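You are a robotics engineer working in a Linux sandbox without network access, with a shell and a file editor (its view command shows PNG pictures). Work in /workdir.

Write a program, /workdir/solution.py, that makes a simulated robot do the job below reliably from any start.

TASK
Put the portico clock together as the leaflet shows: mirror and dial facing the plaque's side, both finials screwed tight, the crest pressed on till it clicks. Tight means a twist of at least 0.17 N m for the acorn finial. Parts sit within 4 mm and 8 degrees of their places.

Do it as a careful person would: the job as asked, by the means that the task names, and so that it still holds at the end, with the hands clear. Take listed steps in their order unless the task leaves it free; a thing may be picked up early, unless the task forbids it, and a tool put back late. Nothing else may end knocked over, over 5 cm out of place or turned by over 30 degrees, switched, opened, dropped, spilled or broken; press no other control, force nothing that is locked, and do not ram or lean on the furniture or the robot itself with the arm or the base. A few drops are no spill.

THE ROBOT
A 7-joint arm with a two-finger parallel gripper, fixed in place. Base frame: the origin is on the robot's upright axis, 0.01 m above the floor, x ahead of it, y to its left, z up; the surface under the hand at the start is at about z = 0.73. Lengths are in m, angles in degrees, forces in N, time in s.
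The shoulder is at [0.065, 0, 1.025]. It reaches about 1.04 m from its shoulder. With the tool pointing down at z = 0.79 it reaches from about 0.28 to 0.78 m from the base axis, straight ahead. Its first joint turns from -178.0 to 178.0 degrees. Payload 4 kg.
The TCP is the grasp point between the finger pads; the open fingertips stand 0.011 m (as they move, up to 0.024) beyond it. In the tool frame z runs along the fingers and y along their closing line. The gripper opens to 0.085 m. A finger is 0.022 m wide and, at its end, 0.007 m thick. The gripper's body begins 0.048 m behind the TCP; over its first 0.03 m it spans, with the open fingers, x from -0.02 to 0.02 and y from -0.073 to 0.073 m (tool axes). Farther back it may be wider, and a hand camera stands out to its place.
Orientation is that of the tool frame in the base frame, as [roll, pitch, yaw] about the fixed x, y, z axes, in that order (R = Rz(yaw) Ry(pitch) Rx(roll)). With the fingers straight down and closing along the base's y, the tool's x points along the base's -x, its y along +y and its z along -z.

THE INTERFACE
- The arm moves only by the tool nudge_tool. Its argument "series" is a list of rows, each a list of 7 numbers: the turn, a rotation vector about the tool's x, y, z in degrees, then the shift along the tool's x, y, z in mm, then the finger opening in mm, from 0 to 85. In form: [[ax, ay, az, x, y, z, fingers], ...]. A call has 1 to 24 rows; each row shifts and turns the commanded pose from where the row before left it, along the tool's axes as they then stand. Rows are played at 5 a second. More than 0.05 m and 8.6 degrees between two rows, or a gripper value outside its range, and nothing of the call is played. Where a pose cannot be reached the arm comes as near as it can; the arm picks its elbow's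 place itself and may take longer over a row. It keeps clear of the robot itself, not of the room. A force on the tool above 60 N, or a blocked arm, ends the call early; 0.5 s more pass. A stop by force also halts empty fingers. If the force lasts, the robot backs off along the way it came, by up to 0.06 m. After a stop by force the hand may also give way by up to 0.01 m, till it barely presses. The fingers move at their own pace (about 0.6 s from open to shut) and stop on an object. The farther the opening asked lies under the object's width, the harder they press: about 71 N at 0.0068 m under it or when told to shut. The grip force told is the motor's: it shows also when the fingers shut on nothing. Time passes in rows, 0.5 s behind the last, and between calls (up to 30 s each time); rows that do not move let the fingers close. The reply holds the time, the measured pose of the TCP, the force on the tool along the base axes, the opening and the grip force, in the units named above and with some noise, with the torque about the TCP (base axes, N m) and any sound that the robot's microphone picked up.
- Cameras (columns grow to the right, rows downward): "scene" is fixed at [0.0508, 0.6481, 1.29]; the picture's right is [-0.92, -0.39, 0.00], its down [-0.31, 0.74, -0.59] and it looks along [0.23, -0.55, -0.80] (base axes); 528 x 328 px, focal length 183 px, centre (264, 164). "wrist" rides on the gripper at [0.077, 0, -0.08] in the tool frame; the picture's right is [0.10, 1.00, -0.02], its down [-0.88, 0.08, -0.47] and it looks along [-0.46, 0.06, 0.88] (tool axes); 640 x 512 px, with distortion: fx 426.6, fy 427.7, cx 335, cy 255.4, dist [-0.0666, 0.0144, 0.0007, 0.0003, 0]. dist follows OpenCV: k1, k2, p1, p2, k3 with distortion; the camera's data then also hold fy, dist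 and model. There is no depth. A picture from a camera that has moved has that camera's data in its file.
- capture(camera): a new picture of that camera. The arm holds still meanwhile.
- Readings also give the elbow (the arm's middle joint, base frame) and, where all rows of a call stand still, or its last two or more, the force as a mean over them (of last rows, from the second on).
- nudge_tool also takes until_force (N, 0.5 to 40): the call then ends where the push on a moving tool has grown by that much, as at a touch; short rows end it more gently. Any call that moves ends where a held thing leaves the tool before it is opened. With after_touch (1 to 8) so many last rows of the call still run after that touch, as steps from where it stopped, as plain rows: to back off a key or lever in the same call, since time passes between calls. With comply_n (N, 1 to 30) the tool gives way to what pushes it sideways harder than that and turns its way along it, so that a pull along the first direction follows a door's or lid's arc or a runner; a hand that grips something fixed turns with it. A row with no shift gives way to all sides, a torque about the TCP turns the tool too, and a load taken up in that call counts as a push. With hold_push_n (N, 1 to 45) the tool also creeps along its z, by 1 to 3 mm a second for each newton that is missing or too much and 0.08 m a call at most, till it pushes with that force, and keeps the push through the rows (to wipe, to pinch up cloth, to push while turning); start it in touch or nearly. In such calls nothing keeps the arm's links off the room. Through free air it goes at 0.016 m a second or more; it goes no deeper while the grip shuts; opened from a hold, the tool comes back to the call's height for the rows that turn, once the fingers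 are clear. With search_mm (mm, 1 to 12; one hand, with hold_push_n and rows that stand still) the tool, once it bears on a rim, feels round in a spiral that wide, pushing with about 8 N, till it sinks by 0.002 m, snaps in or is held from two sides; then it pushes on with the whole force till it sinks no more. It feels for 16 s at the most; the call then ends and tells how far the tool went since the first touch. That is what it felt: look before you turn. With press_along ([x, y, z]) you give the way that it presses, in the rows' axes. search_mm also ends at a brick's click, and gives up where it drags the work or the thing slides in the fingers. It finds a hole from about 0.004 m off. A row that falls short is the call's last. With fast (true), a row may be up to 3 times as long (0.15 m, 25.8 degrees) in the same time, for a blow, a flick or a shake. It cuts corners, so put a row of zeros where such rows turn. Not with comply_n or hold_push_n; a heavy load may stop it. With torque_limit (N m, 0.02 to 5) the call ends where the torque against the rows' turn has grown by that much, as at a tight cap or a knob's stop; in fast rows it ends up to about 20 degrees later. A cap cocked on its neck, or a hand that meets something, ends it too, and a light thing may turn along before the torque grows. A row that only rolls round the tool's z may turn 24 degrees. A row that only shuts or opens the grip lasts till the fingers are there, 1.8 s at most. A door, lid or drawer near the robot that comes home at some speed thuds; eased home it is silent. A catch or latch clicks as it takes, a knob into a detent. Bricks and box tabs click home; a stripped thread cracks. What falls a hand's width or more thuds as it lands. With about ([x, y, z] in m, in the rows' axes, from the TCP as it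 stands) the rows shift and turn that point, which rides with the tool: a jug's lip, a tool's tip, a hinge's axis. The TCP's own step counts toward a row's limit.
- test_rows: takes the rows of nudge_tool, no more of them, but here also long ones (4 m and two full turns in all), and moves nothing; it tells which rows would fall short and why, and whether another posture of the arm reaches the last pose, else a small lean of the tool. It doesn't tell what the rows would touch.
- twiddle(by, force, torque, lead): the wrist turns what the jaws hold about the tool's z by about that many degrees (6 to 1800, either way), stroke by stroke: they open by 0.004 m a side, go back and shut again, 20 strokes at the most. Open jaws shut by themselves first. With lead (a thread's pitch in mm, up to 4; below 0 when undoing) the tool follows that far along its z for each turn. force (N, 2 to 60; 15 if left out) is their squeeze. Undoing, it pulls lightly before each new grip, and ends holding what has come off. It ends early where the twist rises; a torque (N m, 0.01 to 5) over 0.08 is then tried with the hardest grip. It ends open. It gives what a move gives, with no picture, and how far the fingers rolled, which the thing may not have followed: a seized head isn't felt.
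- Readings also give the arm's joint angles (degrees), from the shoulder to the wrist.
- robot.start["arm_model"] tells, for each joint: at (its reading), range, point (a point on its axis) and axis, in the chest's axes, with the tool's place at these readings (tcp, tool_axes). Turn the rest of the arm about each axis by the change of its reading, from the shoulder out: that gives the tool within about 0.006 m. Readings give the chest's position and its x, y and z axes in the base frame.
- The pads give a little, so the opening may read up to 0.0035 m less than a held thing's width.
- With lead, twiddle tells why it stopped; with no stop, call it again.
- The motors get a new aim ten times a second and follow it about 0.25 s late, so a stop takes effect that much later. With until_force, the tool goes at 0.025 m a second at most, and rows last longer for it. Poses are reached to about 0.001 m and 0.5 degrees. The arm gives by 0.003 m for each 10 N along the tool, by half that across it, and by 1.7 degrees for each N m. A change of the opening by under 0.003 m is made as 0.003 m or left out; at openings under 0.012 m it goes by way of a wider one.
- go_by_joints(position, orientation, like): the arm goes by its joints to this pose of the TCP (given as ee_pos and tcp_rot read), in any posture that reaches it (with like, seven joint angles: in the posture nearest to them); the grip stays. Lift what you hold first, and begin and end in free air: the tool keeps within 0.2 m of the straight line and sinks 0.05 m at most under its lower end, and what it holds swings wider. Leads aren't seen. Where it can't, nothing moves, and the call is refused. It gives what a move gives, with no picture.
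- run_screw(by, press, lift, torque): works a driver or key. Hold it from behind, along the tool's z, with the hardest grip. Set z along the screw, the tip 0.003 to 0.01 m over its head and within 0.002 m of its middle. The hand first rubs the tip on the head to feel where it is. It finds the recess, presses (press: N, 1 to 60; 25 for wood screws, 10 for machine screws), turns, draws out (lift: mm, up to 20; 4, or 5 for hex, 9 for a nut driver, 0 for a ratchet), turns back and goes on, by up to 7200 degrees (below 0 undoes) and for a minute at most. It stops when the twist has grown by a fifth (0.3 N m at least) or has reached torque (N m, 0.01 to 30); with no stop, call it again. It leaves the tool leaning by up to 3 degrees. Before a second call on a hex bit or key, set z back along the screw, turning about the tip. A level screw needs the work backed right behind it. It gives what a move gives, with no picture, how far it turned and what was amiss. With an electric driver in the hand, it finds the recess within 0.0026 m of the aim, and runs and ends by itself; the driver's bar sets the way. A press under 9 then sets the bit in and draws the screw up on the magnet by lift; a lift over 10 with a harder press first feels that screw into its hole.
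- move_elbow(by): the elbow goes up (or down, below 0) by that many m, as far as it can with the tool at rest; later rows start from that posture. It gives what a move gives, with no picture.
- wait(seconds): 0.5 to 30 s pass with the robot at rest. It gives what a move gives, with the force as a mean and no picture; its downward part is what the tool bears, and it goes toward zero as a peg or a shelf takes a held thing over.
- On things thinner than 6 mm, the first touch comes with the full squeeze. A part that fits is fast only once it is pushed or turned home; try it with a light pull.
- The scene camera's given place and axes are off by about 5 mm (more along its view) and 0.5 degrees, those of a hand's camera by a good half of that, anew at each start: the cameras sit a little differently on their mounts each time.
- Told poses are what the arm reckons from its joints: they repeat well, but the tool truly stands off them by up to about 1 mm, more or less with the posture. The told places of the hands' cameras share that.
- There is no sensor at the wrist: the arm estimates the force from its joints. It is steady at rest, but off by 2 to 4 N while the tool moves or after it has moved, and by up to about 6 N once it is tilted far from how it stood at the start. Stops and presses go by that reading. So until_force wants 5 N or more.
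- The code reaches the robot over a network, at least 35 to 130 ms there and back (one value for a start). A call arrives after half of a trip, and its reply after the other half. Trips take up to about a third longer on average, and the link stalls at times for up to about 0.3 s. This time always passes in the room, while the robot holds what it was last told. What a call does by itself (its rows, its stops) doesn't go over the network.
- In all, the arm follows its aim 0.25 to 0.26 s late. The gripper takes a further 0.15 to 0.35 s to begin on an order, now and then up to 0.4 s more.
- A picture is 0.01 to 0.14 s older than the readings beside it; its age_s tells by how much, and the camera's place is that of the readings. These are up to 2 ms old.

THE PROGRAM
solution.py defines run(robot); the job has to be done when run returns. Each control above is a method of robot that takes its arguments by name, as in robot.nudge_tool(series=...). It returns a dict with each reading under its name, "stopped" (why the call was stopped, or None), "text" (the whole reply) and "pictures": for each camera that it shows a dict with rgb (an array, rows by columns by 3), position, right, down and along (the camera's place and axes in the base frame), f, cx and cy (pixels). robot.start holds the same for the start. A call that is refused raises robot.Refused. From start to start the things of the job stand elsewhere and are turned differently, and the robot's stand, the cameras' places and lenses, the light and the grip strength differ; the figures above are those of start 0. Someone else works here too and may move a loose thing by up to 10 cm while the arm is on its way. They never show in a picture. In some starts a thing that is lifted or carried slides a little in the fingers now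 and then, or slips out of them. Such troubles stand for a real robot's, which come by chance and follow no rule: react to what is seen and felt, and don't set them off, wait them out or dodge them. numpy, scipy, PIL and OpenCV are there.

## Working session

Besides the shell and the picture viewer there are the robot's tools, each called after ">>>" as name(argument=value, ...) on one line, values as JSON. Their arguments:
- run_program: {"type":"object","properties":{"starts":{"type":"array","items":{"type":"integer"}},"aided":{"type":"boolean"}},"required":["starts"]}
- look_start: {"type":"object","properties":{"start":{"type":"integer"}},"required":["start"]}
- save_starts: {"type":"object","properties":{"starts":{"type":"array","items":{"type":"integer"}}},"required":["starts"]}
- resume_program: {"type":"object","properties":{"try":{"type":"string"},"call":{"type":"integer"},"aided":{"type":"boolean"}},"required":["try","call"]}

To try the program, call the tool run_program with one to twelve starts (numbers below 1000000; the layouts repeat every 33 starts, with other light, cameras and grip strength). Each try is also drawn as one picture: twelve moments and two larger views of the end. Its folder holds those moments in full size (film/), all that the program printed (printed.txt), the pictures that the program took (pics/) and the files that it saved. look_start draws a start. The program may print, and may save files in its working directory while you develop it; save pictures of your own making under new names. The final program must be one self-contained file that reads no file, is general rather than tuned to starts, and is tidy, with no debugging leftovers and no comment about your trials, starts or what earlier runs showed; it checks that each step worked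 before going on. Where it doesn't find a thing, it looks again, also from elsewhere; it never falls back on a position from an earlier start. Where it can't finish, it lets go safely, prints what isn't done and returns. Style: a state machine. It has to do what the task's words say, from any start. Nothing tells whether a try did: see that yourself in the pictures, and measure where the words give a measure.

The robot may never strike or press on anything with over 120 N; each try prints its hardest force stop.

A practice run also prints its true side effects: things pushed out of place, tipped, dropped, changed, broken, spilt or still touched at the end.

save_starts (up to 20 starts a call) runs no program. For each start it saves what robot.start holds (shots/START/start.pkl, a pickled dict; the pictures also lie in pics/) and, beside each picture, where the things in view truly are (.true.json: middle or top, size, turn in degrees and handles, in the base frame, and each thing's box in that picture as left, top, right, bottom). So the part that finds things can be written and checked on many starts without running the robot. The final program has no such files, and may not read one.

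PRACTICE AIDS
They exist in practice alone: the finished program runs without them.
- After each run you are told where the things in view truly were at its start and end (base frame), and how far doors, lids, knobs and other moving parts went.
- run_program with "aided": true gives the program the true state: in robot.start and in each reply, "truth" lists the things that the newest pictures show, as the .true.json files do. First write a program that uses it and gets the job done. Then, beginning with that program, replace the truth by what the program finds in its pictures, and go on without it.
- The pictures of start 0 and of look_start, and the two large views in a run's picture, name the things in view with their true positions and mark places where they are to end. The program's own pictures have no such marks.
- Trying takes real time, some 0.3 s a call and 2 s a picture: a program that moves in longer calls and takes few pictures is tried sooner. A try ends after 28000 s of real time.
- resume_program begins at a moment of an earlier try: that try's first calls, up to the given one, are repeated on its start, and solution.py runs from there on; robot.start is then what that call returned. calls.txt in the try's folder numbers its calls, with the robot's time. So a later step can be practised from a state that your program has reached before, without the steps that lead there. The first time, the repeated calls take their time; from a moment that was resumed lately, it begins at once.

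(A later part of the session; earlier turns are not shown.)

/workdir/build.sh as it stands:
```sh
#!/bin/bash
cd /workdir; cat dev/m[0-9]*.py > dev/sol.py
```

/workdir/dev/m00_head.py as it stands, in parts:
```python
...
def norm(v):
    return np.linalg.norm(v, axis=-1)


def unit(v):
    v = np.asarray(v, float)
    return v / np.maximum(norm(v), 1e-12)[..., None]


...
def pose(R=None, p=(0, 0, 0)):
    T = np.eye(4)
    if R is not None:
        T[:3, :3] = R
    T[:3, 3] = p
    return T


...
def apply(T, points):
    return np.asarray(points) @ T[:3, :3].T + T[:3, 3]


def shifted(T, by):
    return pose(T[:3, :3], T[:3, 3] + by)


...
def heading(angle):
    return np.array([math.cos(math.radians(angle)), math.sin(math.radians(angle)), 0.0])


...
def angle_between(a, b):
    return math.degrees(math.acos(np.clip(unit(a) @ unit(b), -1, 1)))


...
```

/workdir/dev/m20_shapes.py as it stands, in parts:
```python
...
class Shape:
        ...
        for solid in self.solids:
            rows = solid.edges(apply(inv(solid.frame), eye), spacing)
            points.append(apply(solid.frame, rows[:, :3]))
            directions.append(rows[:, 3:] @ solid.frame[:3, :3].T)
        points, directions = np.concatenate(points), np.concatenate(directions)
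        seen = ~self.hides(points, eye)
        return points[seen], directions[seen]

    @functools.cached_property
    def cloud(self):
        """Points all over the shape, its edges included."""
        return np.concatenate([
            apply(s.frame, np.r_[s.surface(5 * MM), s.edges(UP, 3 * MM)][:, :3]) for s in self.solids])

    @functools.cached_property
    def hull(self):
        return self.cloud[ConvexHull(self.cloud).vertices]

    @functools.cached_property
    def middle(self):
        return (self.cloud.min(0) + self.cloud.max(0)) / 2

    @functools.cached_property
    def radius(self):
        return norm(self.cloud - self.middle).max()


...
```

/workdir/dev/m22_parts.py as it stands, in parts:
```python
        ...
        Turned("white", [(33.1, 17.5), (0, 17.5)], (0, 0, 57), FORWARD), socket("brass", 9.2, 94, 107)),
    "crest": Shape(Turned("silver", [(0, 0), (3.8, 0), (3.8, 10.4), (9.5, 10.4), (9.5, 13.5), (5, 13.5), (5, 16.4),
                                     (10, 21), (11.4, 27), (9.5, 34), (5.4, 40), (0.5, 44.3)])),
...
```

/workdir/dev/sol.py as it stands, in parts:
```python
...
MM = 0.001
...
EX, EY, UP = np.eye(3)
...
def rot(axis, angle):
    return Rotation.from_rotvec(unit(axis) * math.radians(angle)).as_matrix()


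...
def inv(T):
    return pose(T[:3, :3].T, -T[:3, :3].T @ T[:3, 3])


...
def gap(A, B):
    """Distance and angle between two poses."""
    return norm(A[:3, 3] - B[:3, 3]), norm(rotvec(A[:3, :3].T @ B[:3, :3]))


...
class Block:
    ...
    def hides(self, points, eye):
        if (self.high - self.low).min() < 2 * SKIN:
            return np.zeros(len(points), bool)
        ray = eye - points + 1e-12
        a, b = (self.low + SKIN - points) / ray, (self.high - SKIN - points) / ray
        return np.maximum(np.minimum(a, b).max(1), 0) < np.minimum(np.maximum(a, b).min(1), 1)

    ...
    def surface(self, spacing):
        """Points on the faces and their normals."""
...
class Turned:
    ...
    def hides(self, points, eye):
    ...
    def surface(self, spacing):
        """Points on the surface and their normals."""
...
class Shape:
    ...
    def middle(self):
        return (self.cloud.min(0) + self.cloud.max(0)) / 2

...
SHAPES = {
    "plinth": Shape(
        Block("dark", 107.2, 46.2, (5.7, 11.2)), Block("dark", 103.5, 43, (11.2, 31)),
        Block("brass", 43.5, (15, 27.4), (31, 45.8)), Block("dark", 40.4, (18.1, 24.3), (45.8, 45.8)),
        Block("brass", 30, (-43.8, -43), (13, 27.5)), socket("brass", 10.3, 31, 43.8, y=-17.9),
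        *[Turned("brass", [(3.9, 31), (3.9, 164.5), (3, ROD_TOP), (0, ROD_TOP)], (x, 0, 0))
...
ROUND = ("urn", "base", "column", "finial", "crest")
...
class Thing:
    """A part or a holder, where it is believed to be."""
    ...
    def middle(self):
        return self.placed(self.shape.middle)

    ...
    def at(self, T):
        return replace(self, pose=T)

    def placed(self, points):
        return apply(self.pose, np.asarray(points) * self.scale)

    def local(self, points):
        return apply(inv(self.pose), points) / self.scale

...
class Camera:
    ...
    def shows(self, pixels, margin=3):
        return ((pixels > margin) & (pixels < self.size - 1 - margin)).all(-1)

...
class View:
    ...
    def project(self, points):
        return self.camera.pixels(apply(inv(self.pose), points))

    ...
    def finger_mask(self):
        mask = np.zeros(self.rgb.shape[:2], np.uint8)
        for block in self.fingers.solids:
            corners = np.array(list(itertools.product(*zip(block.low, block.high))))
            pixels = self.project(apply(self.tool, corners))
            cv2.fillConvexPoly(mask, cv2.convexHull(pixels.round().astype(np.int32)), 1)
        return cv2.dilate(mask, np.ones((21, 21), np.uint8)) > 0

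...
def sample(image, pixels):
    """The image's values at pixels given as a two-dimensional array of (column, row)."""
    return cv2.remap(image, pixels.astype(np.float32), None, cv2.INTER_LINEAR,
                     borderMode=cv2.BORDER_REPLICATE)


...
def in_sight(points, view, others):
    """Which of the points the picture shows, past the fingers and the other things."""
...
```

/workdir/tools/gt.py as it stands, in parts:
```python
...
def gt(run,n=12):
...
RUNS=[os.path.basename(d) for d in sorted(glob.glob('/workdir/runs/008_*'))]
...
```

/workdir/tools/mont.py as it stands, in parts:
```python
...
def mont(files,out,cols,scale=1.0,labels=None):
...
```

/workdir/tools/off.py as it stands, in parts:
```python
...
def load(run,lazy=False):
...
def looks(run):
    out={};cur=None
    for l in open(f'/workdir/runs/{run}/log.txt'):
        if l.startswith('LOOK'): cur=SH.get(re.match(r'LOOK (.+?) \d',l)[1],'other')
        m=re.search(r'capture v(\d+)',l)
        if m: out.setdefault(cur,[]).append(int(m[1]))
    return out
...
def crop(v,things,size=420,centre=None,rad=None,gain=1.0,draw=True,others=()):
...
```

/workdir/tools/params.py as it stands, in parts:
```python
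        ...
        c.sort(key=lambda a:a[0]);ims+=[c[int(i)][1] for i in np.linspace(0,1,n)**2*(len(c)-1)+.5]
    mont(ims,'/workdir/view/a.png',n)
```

```bash
cd /workdir/tools && cat > colours.py <<'E'
from gt import *
D={}
for run in RUNS:
    cam,V,W=gt(run);z0=W[0].pose[2,3];rows={};per=[]
    for v in V:
        im=cv2.GaussianBlur(np.float32(v.rgb),(0,0),.8);loc={}
        for t in W:
            oth=[o for o in W if o is not t]
            if not cam.shows(v.project(t.middle),-60): continue
            for s in t.shape.solids:
                S=s.surface(max(2.5*MM,t.radius/14));p=apply(s.frame,S[:,:3]);n=S[:,3:]@s.frame[:3,:3].T
                e=t.local(v.eye);ok=((unit(e-p)*n).sum(1)>.35)&~t.shape.hides(p,e)
                p=t.placed(p[ok])
                if len(p): p=p[in_sight(p,v,oth)]
                if len(p):
                    px=v.project(p);px=px[~v.finger_mask[px[:,1].astype(int),px[:,0].astype(int)]]
                    if len(px): loc.setdefault(s.paint+('D' if (t.kind,s.paint)==('drum','white') else ''),[]).append(sample(im,px[None])[0])
            p=t.middle*[1,1,0]+UP*z0+(t.radius+.012)*np.array([heading(a) for a in range(0,360,10)]);p=p[in_sight(p,v,W)]
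            if len(p): loc.setdefault('table',[]).append(sample(im,v.project(p)[None])[0])
        fm=cv2.erode(np.uint8(v.finger_mask),np.ones((45,45)))>0;loc['finger']=[im[fm][::40]]
        for k,c in loc.items(): rows.setdefault(k,[]).append(np.concatenate(c))
        if 'table' in loc: per.append(np.r_[np.median(np.concatenate(loc['table']),0)[0],np.median(im[fm],0)[0]])
    D[run]={k:np.concatenate(c) for k,c in rows.items()}
    print(run[-2:],' '.join(f"{k[:5]}{np.median(D[run][k],0).astype(int).tolist()}".replace(' ','') for k in ('table','finger','dark','white','brass','wood','silver','blue','brown','glass') if k in D[run]),np.array(per).T.astype(int).min(1),np.array(per).T.astype(int).max(1))
pickle.dump(D,open('/tmp/col.pk','wb'))
C=dict(table=(0,0,255),dark=(60,60,60),white=(255,200,0),brass=(0,200,230),wood=(0,160,0),silver=(255,0,255),blue=(255,0,0),brown=(20,60,120))
ims=[]
for run,d in D.items():
    im=np.full((300,640,3),255,np.uint8);f=np.log(np.median(d['finger'],0)+8)
    for k,col in C.items():
        x=np.log(d[k][::max(1,len(d[k])//500)]+8)-f
        a,b,l=x[:,0]-x[:,1],x[:,1]-x[:,2],x[:,1]
        for u,w,y in zip(a,b,l): cv2.circle(im,(int(110+u*140),int(200-w*130)),1,col,-1);cv2.circle(im,(int(430+u*140),int(190-y*100)),1,col,-1)
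    cv2.putText(im,run[-2:],(5,20),0,.7,(0,0,0),1);cv2.rectangle(im,(0,0),(639,299),(0,0,0));ims.append(im)
mont(ims,'/workdir/view/a.png',3,.85)
E
python3 colours.py
```

```text
66 table[107,57,60] finge[44,43,37] dark[55,53,50] white[173,162,134] brass[134,97,42] wood[117,94,53] silve[96,87,76] blue[41,46,103] brown[52,34,22] [100  33] [122  54]
67 table[124,59,74] finge[48,47,45] dark[60,57,58] white[176,160,147] brass[135,104,32] wood[136,104,68] silve[117,101,96] blue[49,53,121] brown[49,32,26] [115  38] [135  54]
68 table[130,63,47] finge[55,51,41] dark[77,70,59] white[179,157,123] brass[169,116,31] wood[180,134,76] silve[152,131,107] blue[62,57,117] brown[61,39,24] [113  44] [140  69]
70 table[66,37,26] finge[34,34,28] dark[36,34,31] white[110,108,88] brass[95,75,21] wood[103,79,46] silve[92,83,68] blue[25,38,74] brown[87,67,51] glass[93,78,55] [49 27] [82 38]
71 table[91,54,45] finge[42,42,34] dark[47,45,43] white[147,139,122] brass[121,91,21] wood[121,98,57] silve[108,100,84] blue[40,43,94] brown[33,21,9] [67 33] [108  56]
73 table[96,44,49] finge[41,38,36] dark[44,41,41] white[142,126,113] brass[118,85,27] wood[125,93,63] silve[117,102,94] blue[31,40,88] brown[50,28,23] [82 34] [123  49]
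74 table[107,54,23] finge[47,43,37] dark[58,52,51] white[173,153,131] brass[146,98,35] wood[130,99,60] silve[121,100,86] blue[46,45,99] brown[48,26,20] [97 36] [113  54]
83 table[150,77,59] finge[65,58,47] dark[65,55,49] white[208,175,149] brass[164,117,38] wood[162,114,80] silve[154,130,103] blue[59,76,134] brown[56,31,18] [124  51] [161  70]
89 table[123,55,55] finge[39,38,33] dark[53,51,47] white[178,164,138] brass[132,99,31] wood[144,107,68] silve[115,100,83] blue[45,44,90] brown[42,27,16] [116  32] [129  53]
91 table[100,58,46] finge[48,44,41] dark[57,51,51] white[168,147,132] brass[155,105,34] wood[124,88,61] silve[131,109,100] blue[41,49,100] brown[56,33,26] [78 40] [114  59]
94 table[86,46,57] finge[40,38,32] dark[54,50,44] white[133,119,91] brass[118,87,33] wood[113,80,46] silve[101,88,79] blue[38,42,81] brown[44,22,15] [79 33] [93 47]
98 table[108,48,56] finge[39,33,30] dark[52,43,42] white[141,120,105] brass[122,81,36] wood[126,86,59] silve[113,91,84] blue[42,45,86] brown[38,19,13] [77 30] [121  48]
```

View /workdir/view/a.png

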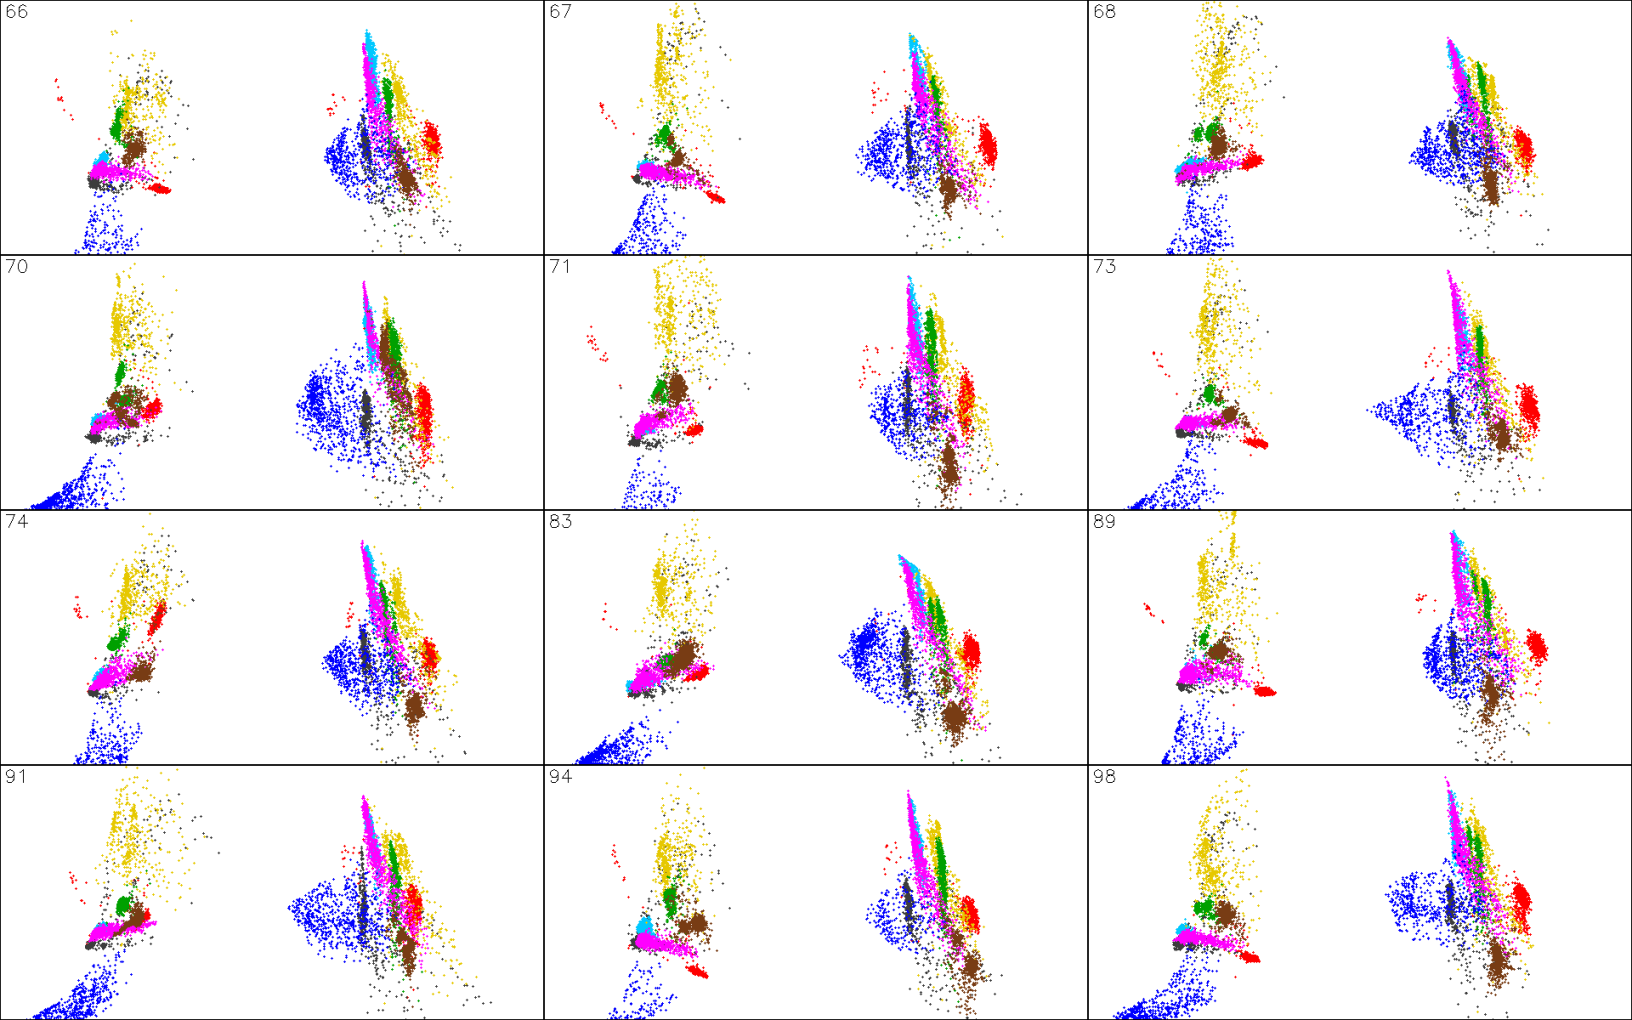

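```bash
cd /workdir/tools && cat > /tmp/a.py <<'E'
import pickle,numpy as np
np.set_printoptions(precision=2,suppress=True,linewidth=200)
D=pickle.load(open('/tmp/col.pk','rb'))
M=np.array([[1,-1,0],[0,1,-1],[0,1,0.]])
for k in ('table','dark','white','whiteD','brass','wood','silver','blue','brown','glass'):
    X=[(np.log(d[k][::max(1,len(d[k])//500)]+8)-np.log(np.median(d['finger'],0)+8))@M.T for d in D.values() if k in d]
    A=np.concatenate(X);q=np.percentile(A,[16,50,84],0)
    print(k,len(X),q[1],(q[0]+q[2])/2,(q[2]-q[0])/2,'within',np.median([np.diff(np.percentile(x,[16,84],0),axis=0)[0]/2 for x in X],0),'between',np.std([np.median(x,0) for x in X],0))
E
python3 /tmp/a.py; cat > /tmp/b.py <<'E'
import sys;sys.path.insert(0,'/workdir/tools')
from gt import *
ims=[]
for r in RUNS:
    cam,V,W=gt(r);m=[t for t in W if t.kind=='mirror'][0]
    vs=[v for v in V if in_sight(m.middle[None],v,[]).all()]
    v=min(vs,key=lambda v:unit(m.local(v.eye))[1]);ims.append(crop(v,[m],200,rad=.1,draw=False))
for r in ('007_start3','007_start4','007_start24'):
    cam,V=load(r)
    for i in looks(r)['mirror'][:4]: ims.append(cv2.resize(V[i].rgb[:,64:576,::-1],(200,200),interpolation=cv2.INTER_AREA))
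mont(ims,'/workdir/view/a.png',8)
E
python3 /tmp/b.py
```

```text
table 12 [ 0.54 -0.05  0.21] [ 0.55 -0.03  0.2 ] [0.1  0.19 0.14] within [0.03 0.02 0.11] between [0.08 0.23 0.07]
dark 12 [-0.   -0.08  0.14] [ 0.1  -0.02  0.01] [0.12 0.1  0.34] within [0.12 0.08 0.32] between [0.01 0.03 0.09]
white 12 [0.05 0.04 1.09] [0.05 0.03 1.08] [0.04 0.04 0.25] within [0.03 0.02 0.24] between [0.02 0.03 0.09]
whiteD 3 [0.03 0.03 1.04] [0.04 0.02 1.04] [0.02 0.07 0.19] within [0.02 0.03 0.14] between [0.01 0.06 0.14]
brass 12 [0.27 0.81 0.72] [0.31 0.82 0.57] [0.13 0.27 0.46] within [0.12 0.24 0.44] between [0.03 0.12 0.06]
wood 12 [0.23 0.31 0.72] [0.23 0.3  0.66] [0.05 0.07 0.29] within [0.03 0.04 0.27] between [0.03 0.06 0.09]
silver 12 [ 0.08 -0.    0.77] [0.14 0.01 0.7 ] [0.12 0.05 0.47] within [0.12 0.04 0.46] between [0.02 0.03 0.08]
blue 12 [-0.14 -0.74  0.1 ] [-0.13 -0.73  0.11] [0.24 0.18 0.24] within [0.19 0.17 0.22] between [0.11 0.08 0.07]
brown 12 [ 0.35  0.17 -0.31] [ 0.36  0.17 -0.3 ] [0.07 0.1  0.22] within [0.04 0.05 0.13] between [0.07 0.08 0.28]
glass 1 [0.18 0.2  0.71] [0.23 0.14 0.66] [0.08 0.11 0.21] within [0.08 0.11 0.21] between [0. 0. 0.]
```

View /workdir/view/a.png

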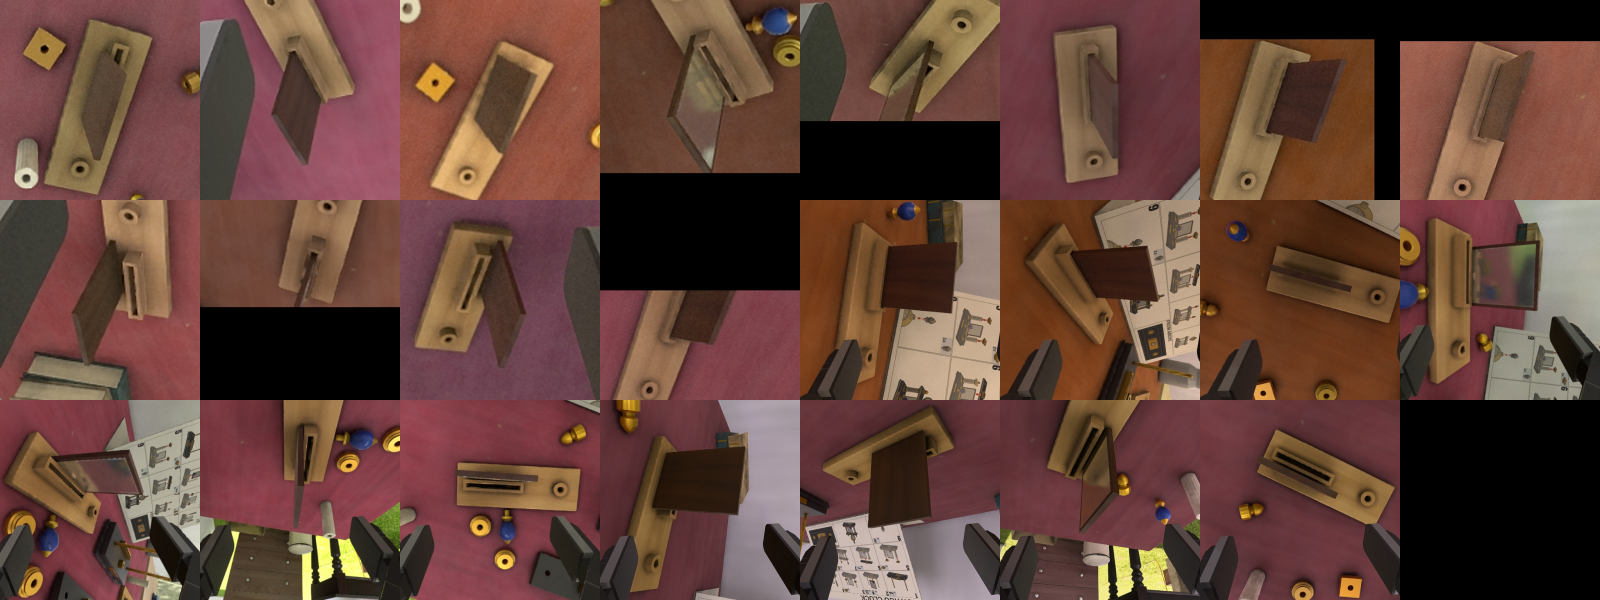

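```bash
cd /workdir && python3 - <<'E'
import re
p='dev/m20_shapes.py';s=open(p).read()
s=s.replace('''    @functools.cached_property
    def hull(self):''','''    @functools.cached_property
    def skin(self):
        """Points on the outer faces, their normals and their paints."""
        rows, paints = [], []
        for i, solid in enumerate(self.solids):
            spots = solid.surface(1.8 * MM + self.radius / 25)
            points, normals = apply(solid.frame, spots[:, :3]), spots[:, 3:] @ solid.frame[:3, :3].T
            bare = np.ones(len(points), bool)
            for j, other in enumerate(self.solids):
                distance = other.distance(apply(inv(other.frame), points + 0.1 * MM * normals))
                bare &= (i == j) | (distance > (0.3 * MM if j > i else 0))
            rows.append(np.c_[points, normals][bare])
            paints += [solid.paint] * bare.sum()
        rows = np.concatenate(rows)
        return rows[:, :3], rows[:, 3:], np.array(paints)

    @functools.cached_property
    def hull(self):''')
open(p,'w').write(s)
p='dev/m22_parts.py';s=open(p).read()
s=s.replace('"white"','"pale"').replace('"silver"','"pale"')
open(p,'w').write(s)
E
cat > dev/m32_colour.py <<'E'
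# ------------------------------------------------------------------------------------------------
# Colours
# ------------------------------------------------------------------------------------------------
# Mean and spread of log(red / green), log(green / blue) and log(green), against the grey fingers.
PAINTS = {
    "dark": ((0.0, -0.07, 0.1), (0.04, 0.05, 0.35)),
    "pale": ((0.07, 0.02, 1.0), (0.07, 0.06, 0.3)),
    "brass": ((0.29, 0.85, 0.6), (0.12, 0.22, 0.5)),
    "wood": ((0.23, 0.3, 0.7), (0.05, 0.08, 0.3)),
    "blue": ((-0.15, -0.75, 0.1), (0.22, 0.2, 0.3)),
    "brown": ((0.33, 0.16, -0.25), (0.09, 0.1, 0.25)),
    "grass": ((-0.3, 0.6, 0.6), (0.12, 0.25, 0.5)),
}
CHANNELS = (*PAINTS, "table")


class Palette:
    """Tells the paints apart in the light of this start."""

    def __init__(self, views):
        core = np.ones((41, 41), np.uint8)
        fingers = [view.rgb[cv2.erode(np.uint8(view.finger_mask), core) > 0] for view in views]
        self.grey = np.median(np.concatenate(fingers), axis=0)
        tones = np.concatenate([self.tones(view.rgb[~view.finger_mask][::37]) for view in views])
        counts, *edges = np.histogram2d(*tones[:, :2].T, bins=75, range=[(-1.5, 1.5)] * 2)
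        peak = np.unravel_index(ndimage.gaussian_filter(counts, 1).argmax(), counts.shape)
        common = norm(tones[:, :2] - [edge[i] + 0.02 for edge, i in zip(edges, peak)]) < 0.12
        self.paints = [*PAINTS.values(), (np.median(tones[common], axis=0), (0.06, 0.05, 0.25))]

    def tones(self, rgb):
        return np.float32(np.log((rgb + 8.0) / (self.grey + 8)) @ [[1, 0, 0], [-1, 1, 1], [0, -1, 0]])

    @functools.lru_cache(24)
    def shares(self, view):
        """How likely each paint is (0 to 255), for every second pixel."""
        tones = self.tones(cv2.pyrDown(view.rgb))
        odds = np.stack([(1 + (((tones - np.float32(mean)) / np.float32(spread)) ** 2).sum(-1) / 7) ** -5
                         / np.prod(spread) for mean, spread in self.paints], -1)
        shares = np.uint8(255 * odds / (odds.sum(-1, keepdims=True) + 0.3))
        shares[view.finger_mask[::2, ::2]] = 0
        return shares

    def agreement(self, view, points, paints):
        """How well the picture shows these paints at these points; glass may be anything but brown."""
        column, row = (view.project(points) / 2).round().astype(int).T
        channel = [CHANNELS.index("brown" if paint == "glass" else paint) for paint in paints]
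        share = self.shares(view)[row, column, channel] / 255
        return np.where(paints == "glass", 0.6 * (1 - share), share)

    def likeness(self, thing, views, others):
        """How well the thing's colours show within its outline and end at it, and the share in sight."""
        points, normals, paints = thing.shape.skin
        inside, weights, outside, sight = [], [], [], 0
        for view in views:
            eye = thing.local(view.eye)
            facing = (unit(eye - points) * normals).sum(1) * ~thing.shape.hides(points, eye)
            seen = (facing > 0) & in_sight(thing.placed(points), view, others)
            sight = max(sight, facing[seen].sum() / facing[facing > 0].sum())
            halo = points + 4 * MM * normals
            beside = (abs(facing) < 0.9) & (paints != "glass") & in_sight(thing.placed(halo), view, others)
            beside[beside] = ~thing.shape.hides(2 * halo[beside] - eye, eye)
            inside.append(self.agreement(view, thing.placed(points[seen]), paints[seen]))
            outside.append(self.agreement(view, thing.placed(halo[beside]), paints[beside]))
            weights.append(facing[seen])
        if not sight:
            return 0.0, 0.0
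        spill = np.concatenate([[0], *outside]).mean()
        return np.average(np.concatenate(inside), weights=np.concatenate(weights)) - spill, sight


E
./build.sh; cat > /tmp/a.py <<'E'
import sys;sys.path.insert(0,'/workdir/tools')
from gt import *
import time
ims=[];C=np.array([(70,70,70),(255,255,255),(0,220,255),(120,170,210),(255,0,0),(255,0,255),(0,150,0),(0,0,150)])
for r in RUNS:
    cam,V,W=gt(r);t0=time.time();P=Palette(V);v=max(V,key=lambda v:len(v.truth))
    ims.append(np.uint8(P.shares(v)/255@C));o=[]
    for t in W:
        vs=sorted([v for v in V if in_sight(t.middle[None],v,[]).all()],key=lambda v:norm(v.eye-t.middle))[:4]
        o.append('%s%.2f'%(t.kind[:4],P.likeness(t,vs,[w for w in W if w is not t])[0]))
    print(r[-2:],P.paints[-1][0],' '.join(sorted(o)).replace('0.','.'),round(time.time()-t0,1))
mont(ims,'/workdir/view/a.png',4,1.1)
E
python3 /tmp/a.py
```

```text
66 [ 0.55 -0.17  0.28] base.22 base.22 brid.59 brid.78 capi.76 capi.76 colu.85 colu.85 cres.61 drum.73 fini.74 fini.78 mirr.78 mirr.86 move.87 plin.79 urn.75 0.9
67 [ 0.66 -0.26  0.24] base.86 base.87 brid.49 brid.84 capi.70 capi.75 colu.87 colu.88 cres.65 drum.83 fini.75 fini.77 mirr.89 mirr.90 move.92 plin.80 urn.62 0.7
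68 [0.59 0.07 0.21] base.68 base.71 brid.75 brid.81 capi.60 capi.63 colu.84 colu.85 cres.71 drum.69 fini.51 fini.62 mirr.70 mirr.80 move.75 plin.72 urn.63 0.7
70 [0.49 0.15 0.15] base.79 base.82 brid.55 brid.84 capi.58 capi.60 colu.88 colu.89 cres.70 drum.76 fini.78 fini.85 mirr.34 mirr.89 move.91 plin.80 urn.78 0.8
71 [ 0.47 -0.05  0.26] base.41 base.77 brid.77 brid.83 capi.75 capi.79 colu.82 colu.84 cres.72 drum.87 fini.53 fini.57 mirr.62 mirr.90 move.82 plin.82 urn.76 0.8
73 [ 0.65 -0.17  0.16] base.71 base.86 brid.84 brid.94 capi.70 capi.76 colu.70 colu.85 cres.72 drum.73 fini.81 fini.82 mirr.85 mirr.91 move.90 plin.84 urn.58 0.8
74 [0.54 0.56 0.22] base.72 base.76 brid.75 brid.82 capi.56 capi.57 colu.89 colu.90 cres.64 drum.68 fini.72 fini.74 mirr.79 mirr.81 move.78 plin.79 urn.73 0.8
83 [0.52 0.06 0.29] base.86 base.87 brid.59 brid.87 capi.69 capi.78 colu.83 colu.86 cres.62 drum.83 fini.80 fini.82 mirr.70 mirr.70 move.80 plin.80 urn.71 0.8
89 [ 0.69 -0.11  0.31] base.85 base.86 brid.83 brid.90 capi.73 capi.74 colu.76 colu.86 cres.67 drum.69 fini.73 fini.75 mirr.71 mirr.87 move.89 plin.82 urn.71 0.8
91 [0.41 0.14 0.3 ] base.72 base.79 brid.63 brid.79 capi.57 capi.67 colu.88 colu.89 cres.69 drum.77 fini.70 fini.71 mirr.59 mirr.84 move.87 plin.82 urn.68 0.7
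94 [ 0.51 -0.34  0.2 ] base.80 base.84 brid.62 brid.80 capi.58 capi.59 colu.80 colu.82 cres.68 drum.76 fini.77 fini.79 mirr.83 mirr.84 move.87 plin.78 urn.70 0.8
98 [ 0.57 -0.2   0.34] base.38 base.48 brid.85 brid.85 capi.76 capi.78 colu.76 colu.81 cres.74 drum.75 fini.76 fini.77 mirr.82 mirr.86 move.75 plin.77 urn.58 0.7
```

View /workdir/view/a.png

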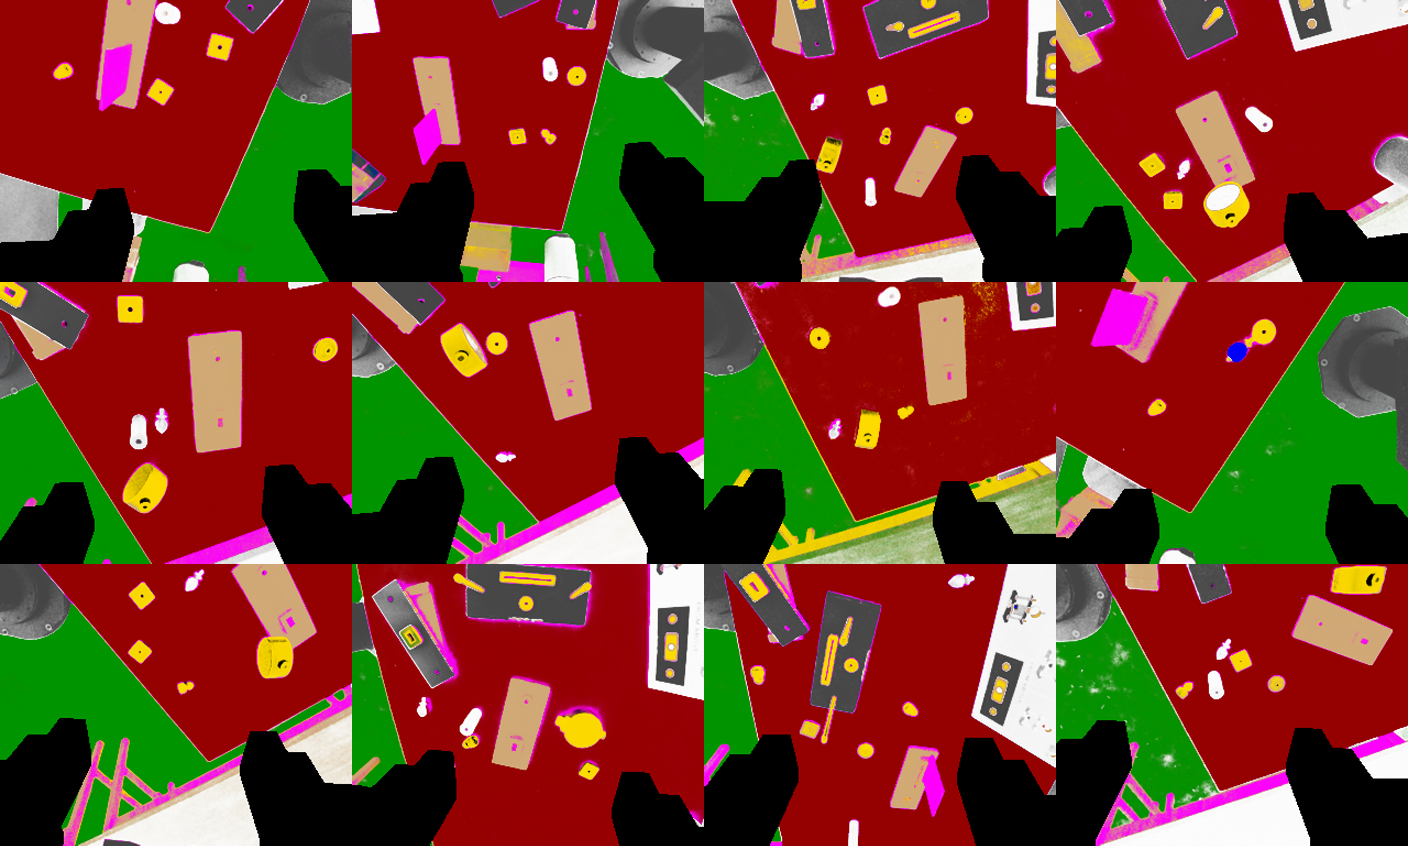

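```bash
cd /workdir && python3 - <<'E'
p='dev/m32_colour.py';s=open(p).read()
s=s.replace('''CHANNELS = (*PAINTS, "table")
''','''CHANNELS = (*PAINTS, "table")
# What each paint may pass for in a picture.
LOOKS = {paint: np.float32([also.get(channel, channel == paint) for channel in CHANNELS]) for paint, also in {
    "dark": {"pale": 0.4}, "pale": {"dark": 0.4}, "brass": {"wood": 0.6}, "wood": {"brass": 0.6, "brown": 0.4},
    "blue": {}, "brown": {"dark": 0.3}, "glass": {channel: 0.5 for channel in CHANNELS if channel != "brown"},
}.items()}
''')
s=s[:s.index('    def agreement(')]+'''    def at(self, view, points):
        column, row = (view.project(points) / 2).round().astype(int).T
        return self.shares(view)[row, column] / 255

    def likeness(self, thing, views, others):
        """How well the thing's colours fill its outline in the pictures and end there (0 to 1)."""
        points, normals, paints = thing.shape.skin
        halo = points + 4 * MM * normals
        inside, outside = np.zeros((2, len(points), len(CHANNELS) + 1))
        for view in views:
            eye = thing.local(view.eye)
            facing = thing.shape.facing(eye) * in_sight(thing.placed(points), view, others)
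            beside = (paints != "glass") & in_sight(thing.placed(halo), view, others)
            beside[beside] = ~thing.shape.hides(2 * halo[beside] - eye, eye)
            for sums, spots, weight in ((inside, points, facing), (outside, halo, beside * 1.0)):
                sums[weight > 0, :-1] += weight[weight > 0, None] * self.at(view, thing.placed(spots[weight > 0]))
                sums[:, -1] += weight
        total = 0
        for paint in set(paints):
            within, around = inside[paints == paint].sum(0), outside[paints == paint].sum(0)
            total += np.maximum(within - around * within[-1] / (around[-1] + 1), 0)[:-1] @ LOOKS[paint]
        return total / (inside[:, -1].sum() + 1e-9)


'''
open(p,'w').write(s)
p='dev/m20_shapes.py';s=open(p).read()
s=s.replace('''    @functools.cached_property
    def cloud(self):''','''    def facing(self, eye):
        """How squarely `eye` sees each point of the skin; 0 where it doesn't."""
        points, normals, _ = self.skin
        cosine = np.maximum((unit(eye - points) * normals).sum(1), 0)
        cosine[cosine > 0] *= ~self.hides(points[cosine > 0], eye)
        return cosine

    @functools.cached_property
    def cloud(self):''')
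open(p,'w').write(s)
E
cat > dev/m36_find.py <<'E'
# ------------------------------------------------------------------------------------------------
# Finding things
# ------------------------------------------------------------------------------------------------
# The tilts about its x axis at which a part can come to rest, the usual ones first.
RESTS = {"urn": (0, 80, 99), "base": (0, 180, 90), "column": (0, 90), "capital": (0, 180, 90), "bridge": (0, 90, 140),
         "finial": (102, 0), "drum": (0, 90, -90), "crest": (83, 0), "mirror": (0, 90, -90)}
BOARD = 15 * MM


def sweep(views, images, corner, cell, size):
    """The pictures laid onto a level grid: rows along y, columns along x."""
    for view, image in zip(views, images):
        lens = np.r_[np.c_[np.diag(view.camera.focal), view.camera.centre] / 2, [UP]]
        plane = (inv(view.pose) @ pose(np.eye(3) * cell, corner))[:3, [0, 1, 3]]
        yield cv2.warpPerspective(image, lens @ plane, tuple(size), flags=cv2.WARP_INVERSE_MAP | cv2.INTER_NEAREST)


def straightened(view, image):
    lens = np.r_[np.c_[np.diag(view.camera.focal), view.camera.centre] / 2, [UP]]
    return cv2.undistort(image, lens, view.camera.dist)


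class Volume:
    """For each cell of a box, how well the pictures agree that it has each paint."""

    CELL = 4 * MM

    def __init__(self, palette, views, low, high):
        self.low = np.asarray(low, float)
        self.size = np.ceil((high - self.low) / self.CELL).astype(int)
        mixing = np.array(list(LOOKS.values())).T
        images = [straightened(view, np.uint8(np.dstack([palette.shares(view) @ mixing, 255 * ~view.finger_mask])))
                  for view in views]
        cells = np.zeros((len(LOOKS), *self.size[::-1]), np.uint8)
        for layer in range(self.size[2]):
            sums = np.zeros((*self.size[1::-1], len(LOOKS) + 1), np.uint16)
            for laid in sweep(views, images, self.low + layer * self.CELL * UP, self.CELL, self.size[:2]):
                sums += laid
            cells[:, layer] = np.moveaxis(sums[..., :-1] * (255 / (sums[..., -1:] + np.float32(60))), -1, 0)
        self.cells = dict(zip(LOOKS, cells))

    def places(self, thing, levels, turns, count):
        """The likeliest places of a thing that keeps its tilt and rests at one of the levels."""
        points, normals, paints = thing.shape.skin
        lift = (normals @ thing.pose[2, :3] + 0.5).clip(0) * (paints != "glass")
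        chosen = np.random.default_rng(0).choice(len(points), 160, p=lift / lift.sum())
        points, normals, paints = points[chosen], normals[chosen], paints[chosen]
        main = max(sorted(set(paints)), key=list(paints).count)
        inner, outer = thing.placed(points - 1.5 * MM * normals), thing.placed(points + 7 * MM * normals)
        outer = outer[~thing.hides(outer - UP, thing.middle + 9 * UP)]
        anchor = min(inner[paints == main], key=lambda p: norm(p - inner[paints == main].mean(0)))
        weights = np.r_[np.full(len(inner), 1 / len(inner)), np.full(len(outer), -0.7 / max(len(outer), 1))] / 255
        paints = np.r_[paints, [main] * len(outer)]
        strides, found = np.cumprod([1, *self.size[:2]]), []
        for level in levels:
            height = anchor[2] - thing.cloud[:, 2].min() + level
            layer = round((height - self.low[2]) / self.CELL)
            rows, columns = np.nonzero(self.cells[main][layer] > 90)
            seeds = np.c_[columns, rows, 0 * rows + layer]
            for turn in turns if len(seeds) else ():
                offsets = ((np.r_[inner, outer] - anchor) @ rot(UP, turn).T / self.CELL).round().astype(int) @ strides
                kept = seeds
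                for part, most in ((slice(None, None, 6), 40 * count), (slice(None), 10 * count)):
                    scores = sum(self.cells[paint].take((kept @ strides)[:, None] + offsets[part][paints[part] == paint], mode="clip")
                                 @ weights[part][paints[part] == paint] for paint in set(paints))
                    best = np.argsort(-scores)[:most]
                    kept, scores = kept[best], scores[best]
                found += [(score, turn, np.r_[(self.low + seed * self.CELL)[:2], height]) for score, seed in zip(scores, kept)]
        places = []
        for score, turn, spot in sorted(found, key=lambda f: -f[0]):
            if score < 0.12 or len(places) == count:
                break
            place = thing.at(pose(rot(UP, turn), spot) @ shifted(thing.pose, -anchor))
            if all(norm((place.middle - other.middle)[:2]) > 20 * MM for _, other in places):
                places.append((score, place))
        return places


E
./build.sh; cat > /tmp/a.py <<'E'
import sys;sys.path.insert(0,'/workdir/tools')
from gt import *
import time
cv2.setNumThreads(1)
for r in RUNS[:6]:
    cam,V,W=gt(r);t0=time.time();P=Palette(V);z0=np.median([t.cloud[:,2].min() for t in W])
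    vol=Volume(P,V,(-.2,-.35,z0-.01),np.array((1.1,1.05,z0+.18)));t1=time.time();o=[]
    for k in SHAPES:
        T=[t for t in W if t.kind==k];tilt=min(RESTS.get(k,(0,)),key=lambda a:angle_between(rot(EX,a)[2],T[0].pose[2,:3]) if k not in ROUND else abs(a-angle_between(UP,T[0].pose[2,:3])))
        pl=vol.places(Thing(k,pose(rot(EX,tilt)),T[0].scale),(z0,z0+BOARD),[0] if k in ROUND and tilt==0 else range(0,360,6 if T[0].radius>.05 else 15),6)
        for t in T:
            d=[norm(p.middle-t.middle) for s,p in pl];i=np.argmin(d);p=pl[i][1]
            o.append('%s#%d %.2f %.0fmm %.0f|'%(k[:4],i,pl[i][0],d[i]*1e3,angle_between(p.pose[:3,2],t.pose[:3,2]) if k in ROUND else gap(p.pose,t.pose)[1]))
    print(r[-2:],' '.join(o).replace('0.','.'),round(t1-t0,1),round(time.time()-t1,1))
E
OMP_NUM_THREADS=1 python3 /tmp/a.py
```

```text
Traceback (most recent call last):
  File "/tmp/a.py", line 7, in <module>
    vol=Volume(P,V,(-.2,-.35,z0-.01),np.array((1.1,1.05,z0+.18)));t1=time.time();o=[]
  File "/workdir/dev/sol.py", line 863, in __init__
    images = [straightened(view, np.uint8(np.dstack([palette.shares(view) @ mixing, 255 * ~view.finger_mask])))
                                          ~~~~~~~~~^^^^^^^^^^^^^^^^^^^^^^^^^^^^^^^^^^^^^^^^^^^^^^^^^^^^^^^^^^
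ValueError: all the input array dimensions except for the concatenation axis must match exactly, but along dimension 0, the array at index 0 has size 256 and the array at index 1 has size 512
```

```bash
cd /workdir && sed -i 's/255 \* ~view.finger_mask\]/255 * ~view.finger_mask[::2, ::2]]/' dev/m36_find.py && ./build.sh && OMP_NUM_THREADS=1 python3 /tmp/a.py
```

```text
66 plin#0 .56 11mm 2| mirr#5 .48 2mm 0| urn#0 .47 1mm 0| base#3 .55 1mm 0| base#4 .53 2mm 0| colu#0 .69 2mm 0| colu#1 .69 0mm 0| capi#1 .70 1mm 89| capi#0 .73 1mm 86| brid#0 .67 14mm 178| fini#1 .69 3mm 8| fini#0 .70 1mm 3| drum#0 .37 2mm 170| cres#1 .58 1mm 2| mirr#0 .72 1mm 179| move#0 .82 1mm 0| brid#1 .57 248mm 160| 1.0 1.2
67 plin#0 .61 6mm 1| mirr#4 .35 16mm 3| urn#0 .52 2mm 0| base#1 .73 1mm 0| base#0 .74 2mm 0| colu#0 .67 1mm 0| colu#1 .62 1mm 0| capi#1 .64 1mm 178| capi#0 .70 2mm 86| brid#0 .67 12mm 178| fini#0 .68 1mm 3| fini#1 .64 4mm 6| drum#4 .23 12mm 150| cres#0 .63 1mm 3| mirr#0 .66 6mm 3| move#0 .83 1mm 2| brid#3 .60 312mm 175| 1.0 1.3
68 plin#0 .51 10mm 0| mirr#0 .40 1mm 177| urn#0 .51 2mm 0| base#1 .70 1mm 0| base#0 .71 1mm 0| colu#0 .69 2mm 0| colu#1 .63 1mm 0| capi#1 .65 2mm 172| capi#0 .68 2mm 97| brid#0 .68 14mm 7| fini#2 .61 3mm 2| fini#0 .67 2mm 8| drum#0 .51 4mm 178| cres#0 .72 3mm 5| mirr#4 .55 3mm 178| move#0 .71 4mm 3| brid#3 .59 4mm 175| 0.9 1.3
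70 plin#0 .71 7mm 1| mirr#4 .23 173mm 107| urn#0 .77 1mm 3| base#1 .75 3mm 0| base#0 .76 2mm 0| colu#0 .69 2mm 0| colu#1 .64 1mm 0| capi#0 .66 2mm 97| capi#3 .61 3mm 92| brid#0 .69 15mm 15| fini#3 .64 1mm 2| fini#0 .74 2mm 8| drum#0 .51 3mm 6| cres#0 .71 1mm 4| mirr#0 .64 2mm 0| move#0 .77 1mm 0| brid#0 .70 2mm 178| 1.0 1.6
71 plin#0 .55 9mm 1| mirr#2 .34 1mm 177| urn#0 .45 2mm 0| base#0 .71 2mm 0| base#3 .66 5mm 0| colu#0 .67 1mm 0| colu#1 .65 2mm 0| capi#1 .69 2mm 91| capi#0 .69 3mm 85| brid#0 .69 12mm 1| fini#4 .56 63mm 151| fini#4 .56 1mm 11| drum#0 .47 2mm 178| cres#1 .58 1mm 4| mirr#0 .69 4mm 179| move#0 .74 3mm 3| brid#4 .59 276mm 16| 0.9 1.1
73 plin#0 .66 6mm 1| mirr#3 .63 899mm 88| urn#0 .50 3mm 0| base#2 .70 2mm 0| base#3 .68 2mm 0| colu#0 .64 2mm 0| colu#1 .64 2mm 0| capi#1 .68 2mm 88| capi#0 .74 0mm 6| brid#1 .61 13mm 23| fini#0 .74 1mm 2| fini#1 .69 2mm 10| drum#0 .36 1mm 8| cres#0 .66 3mm 3| mirr#0 .65 4mm 2| move#0 .82 2mm 1| brid#4 .61 4mm 177| 1.0 1.1
```

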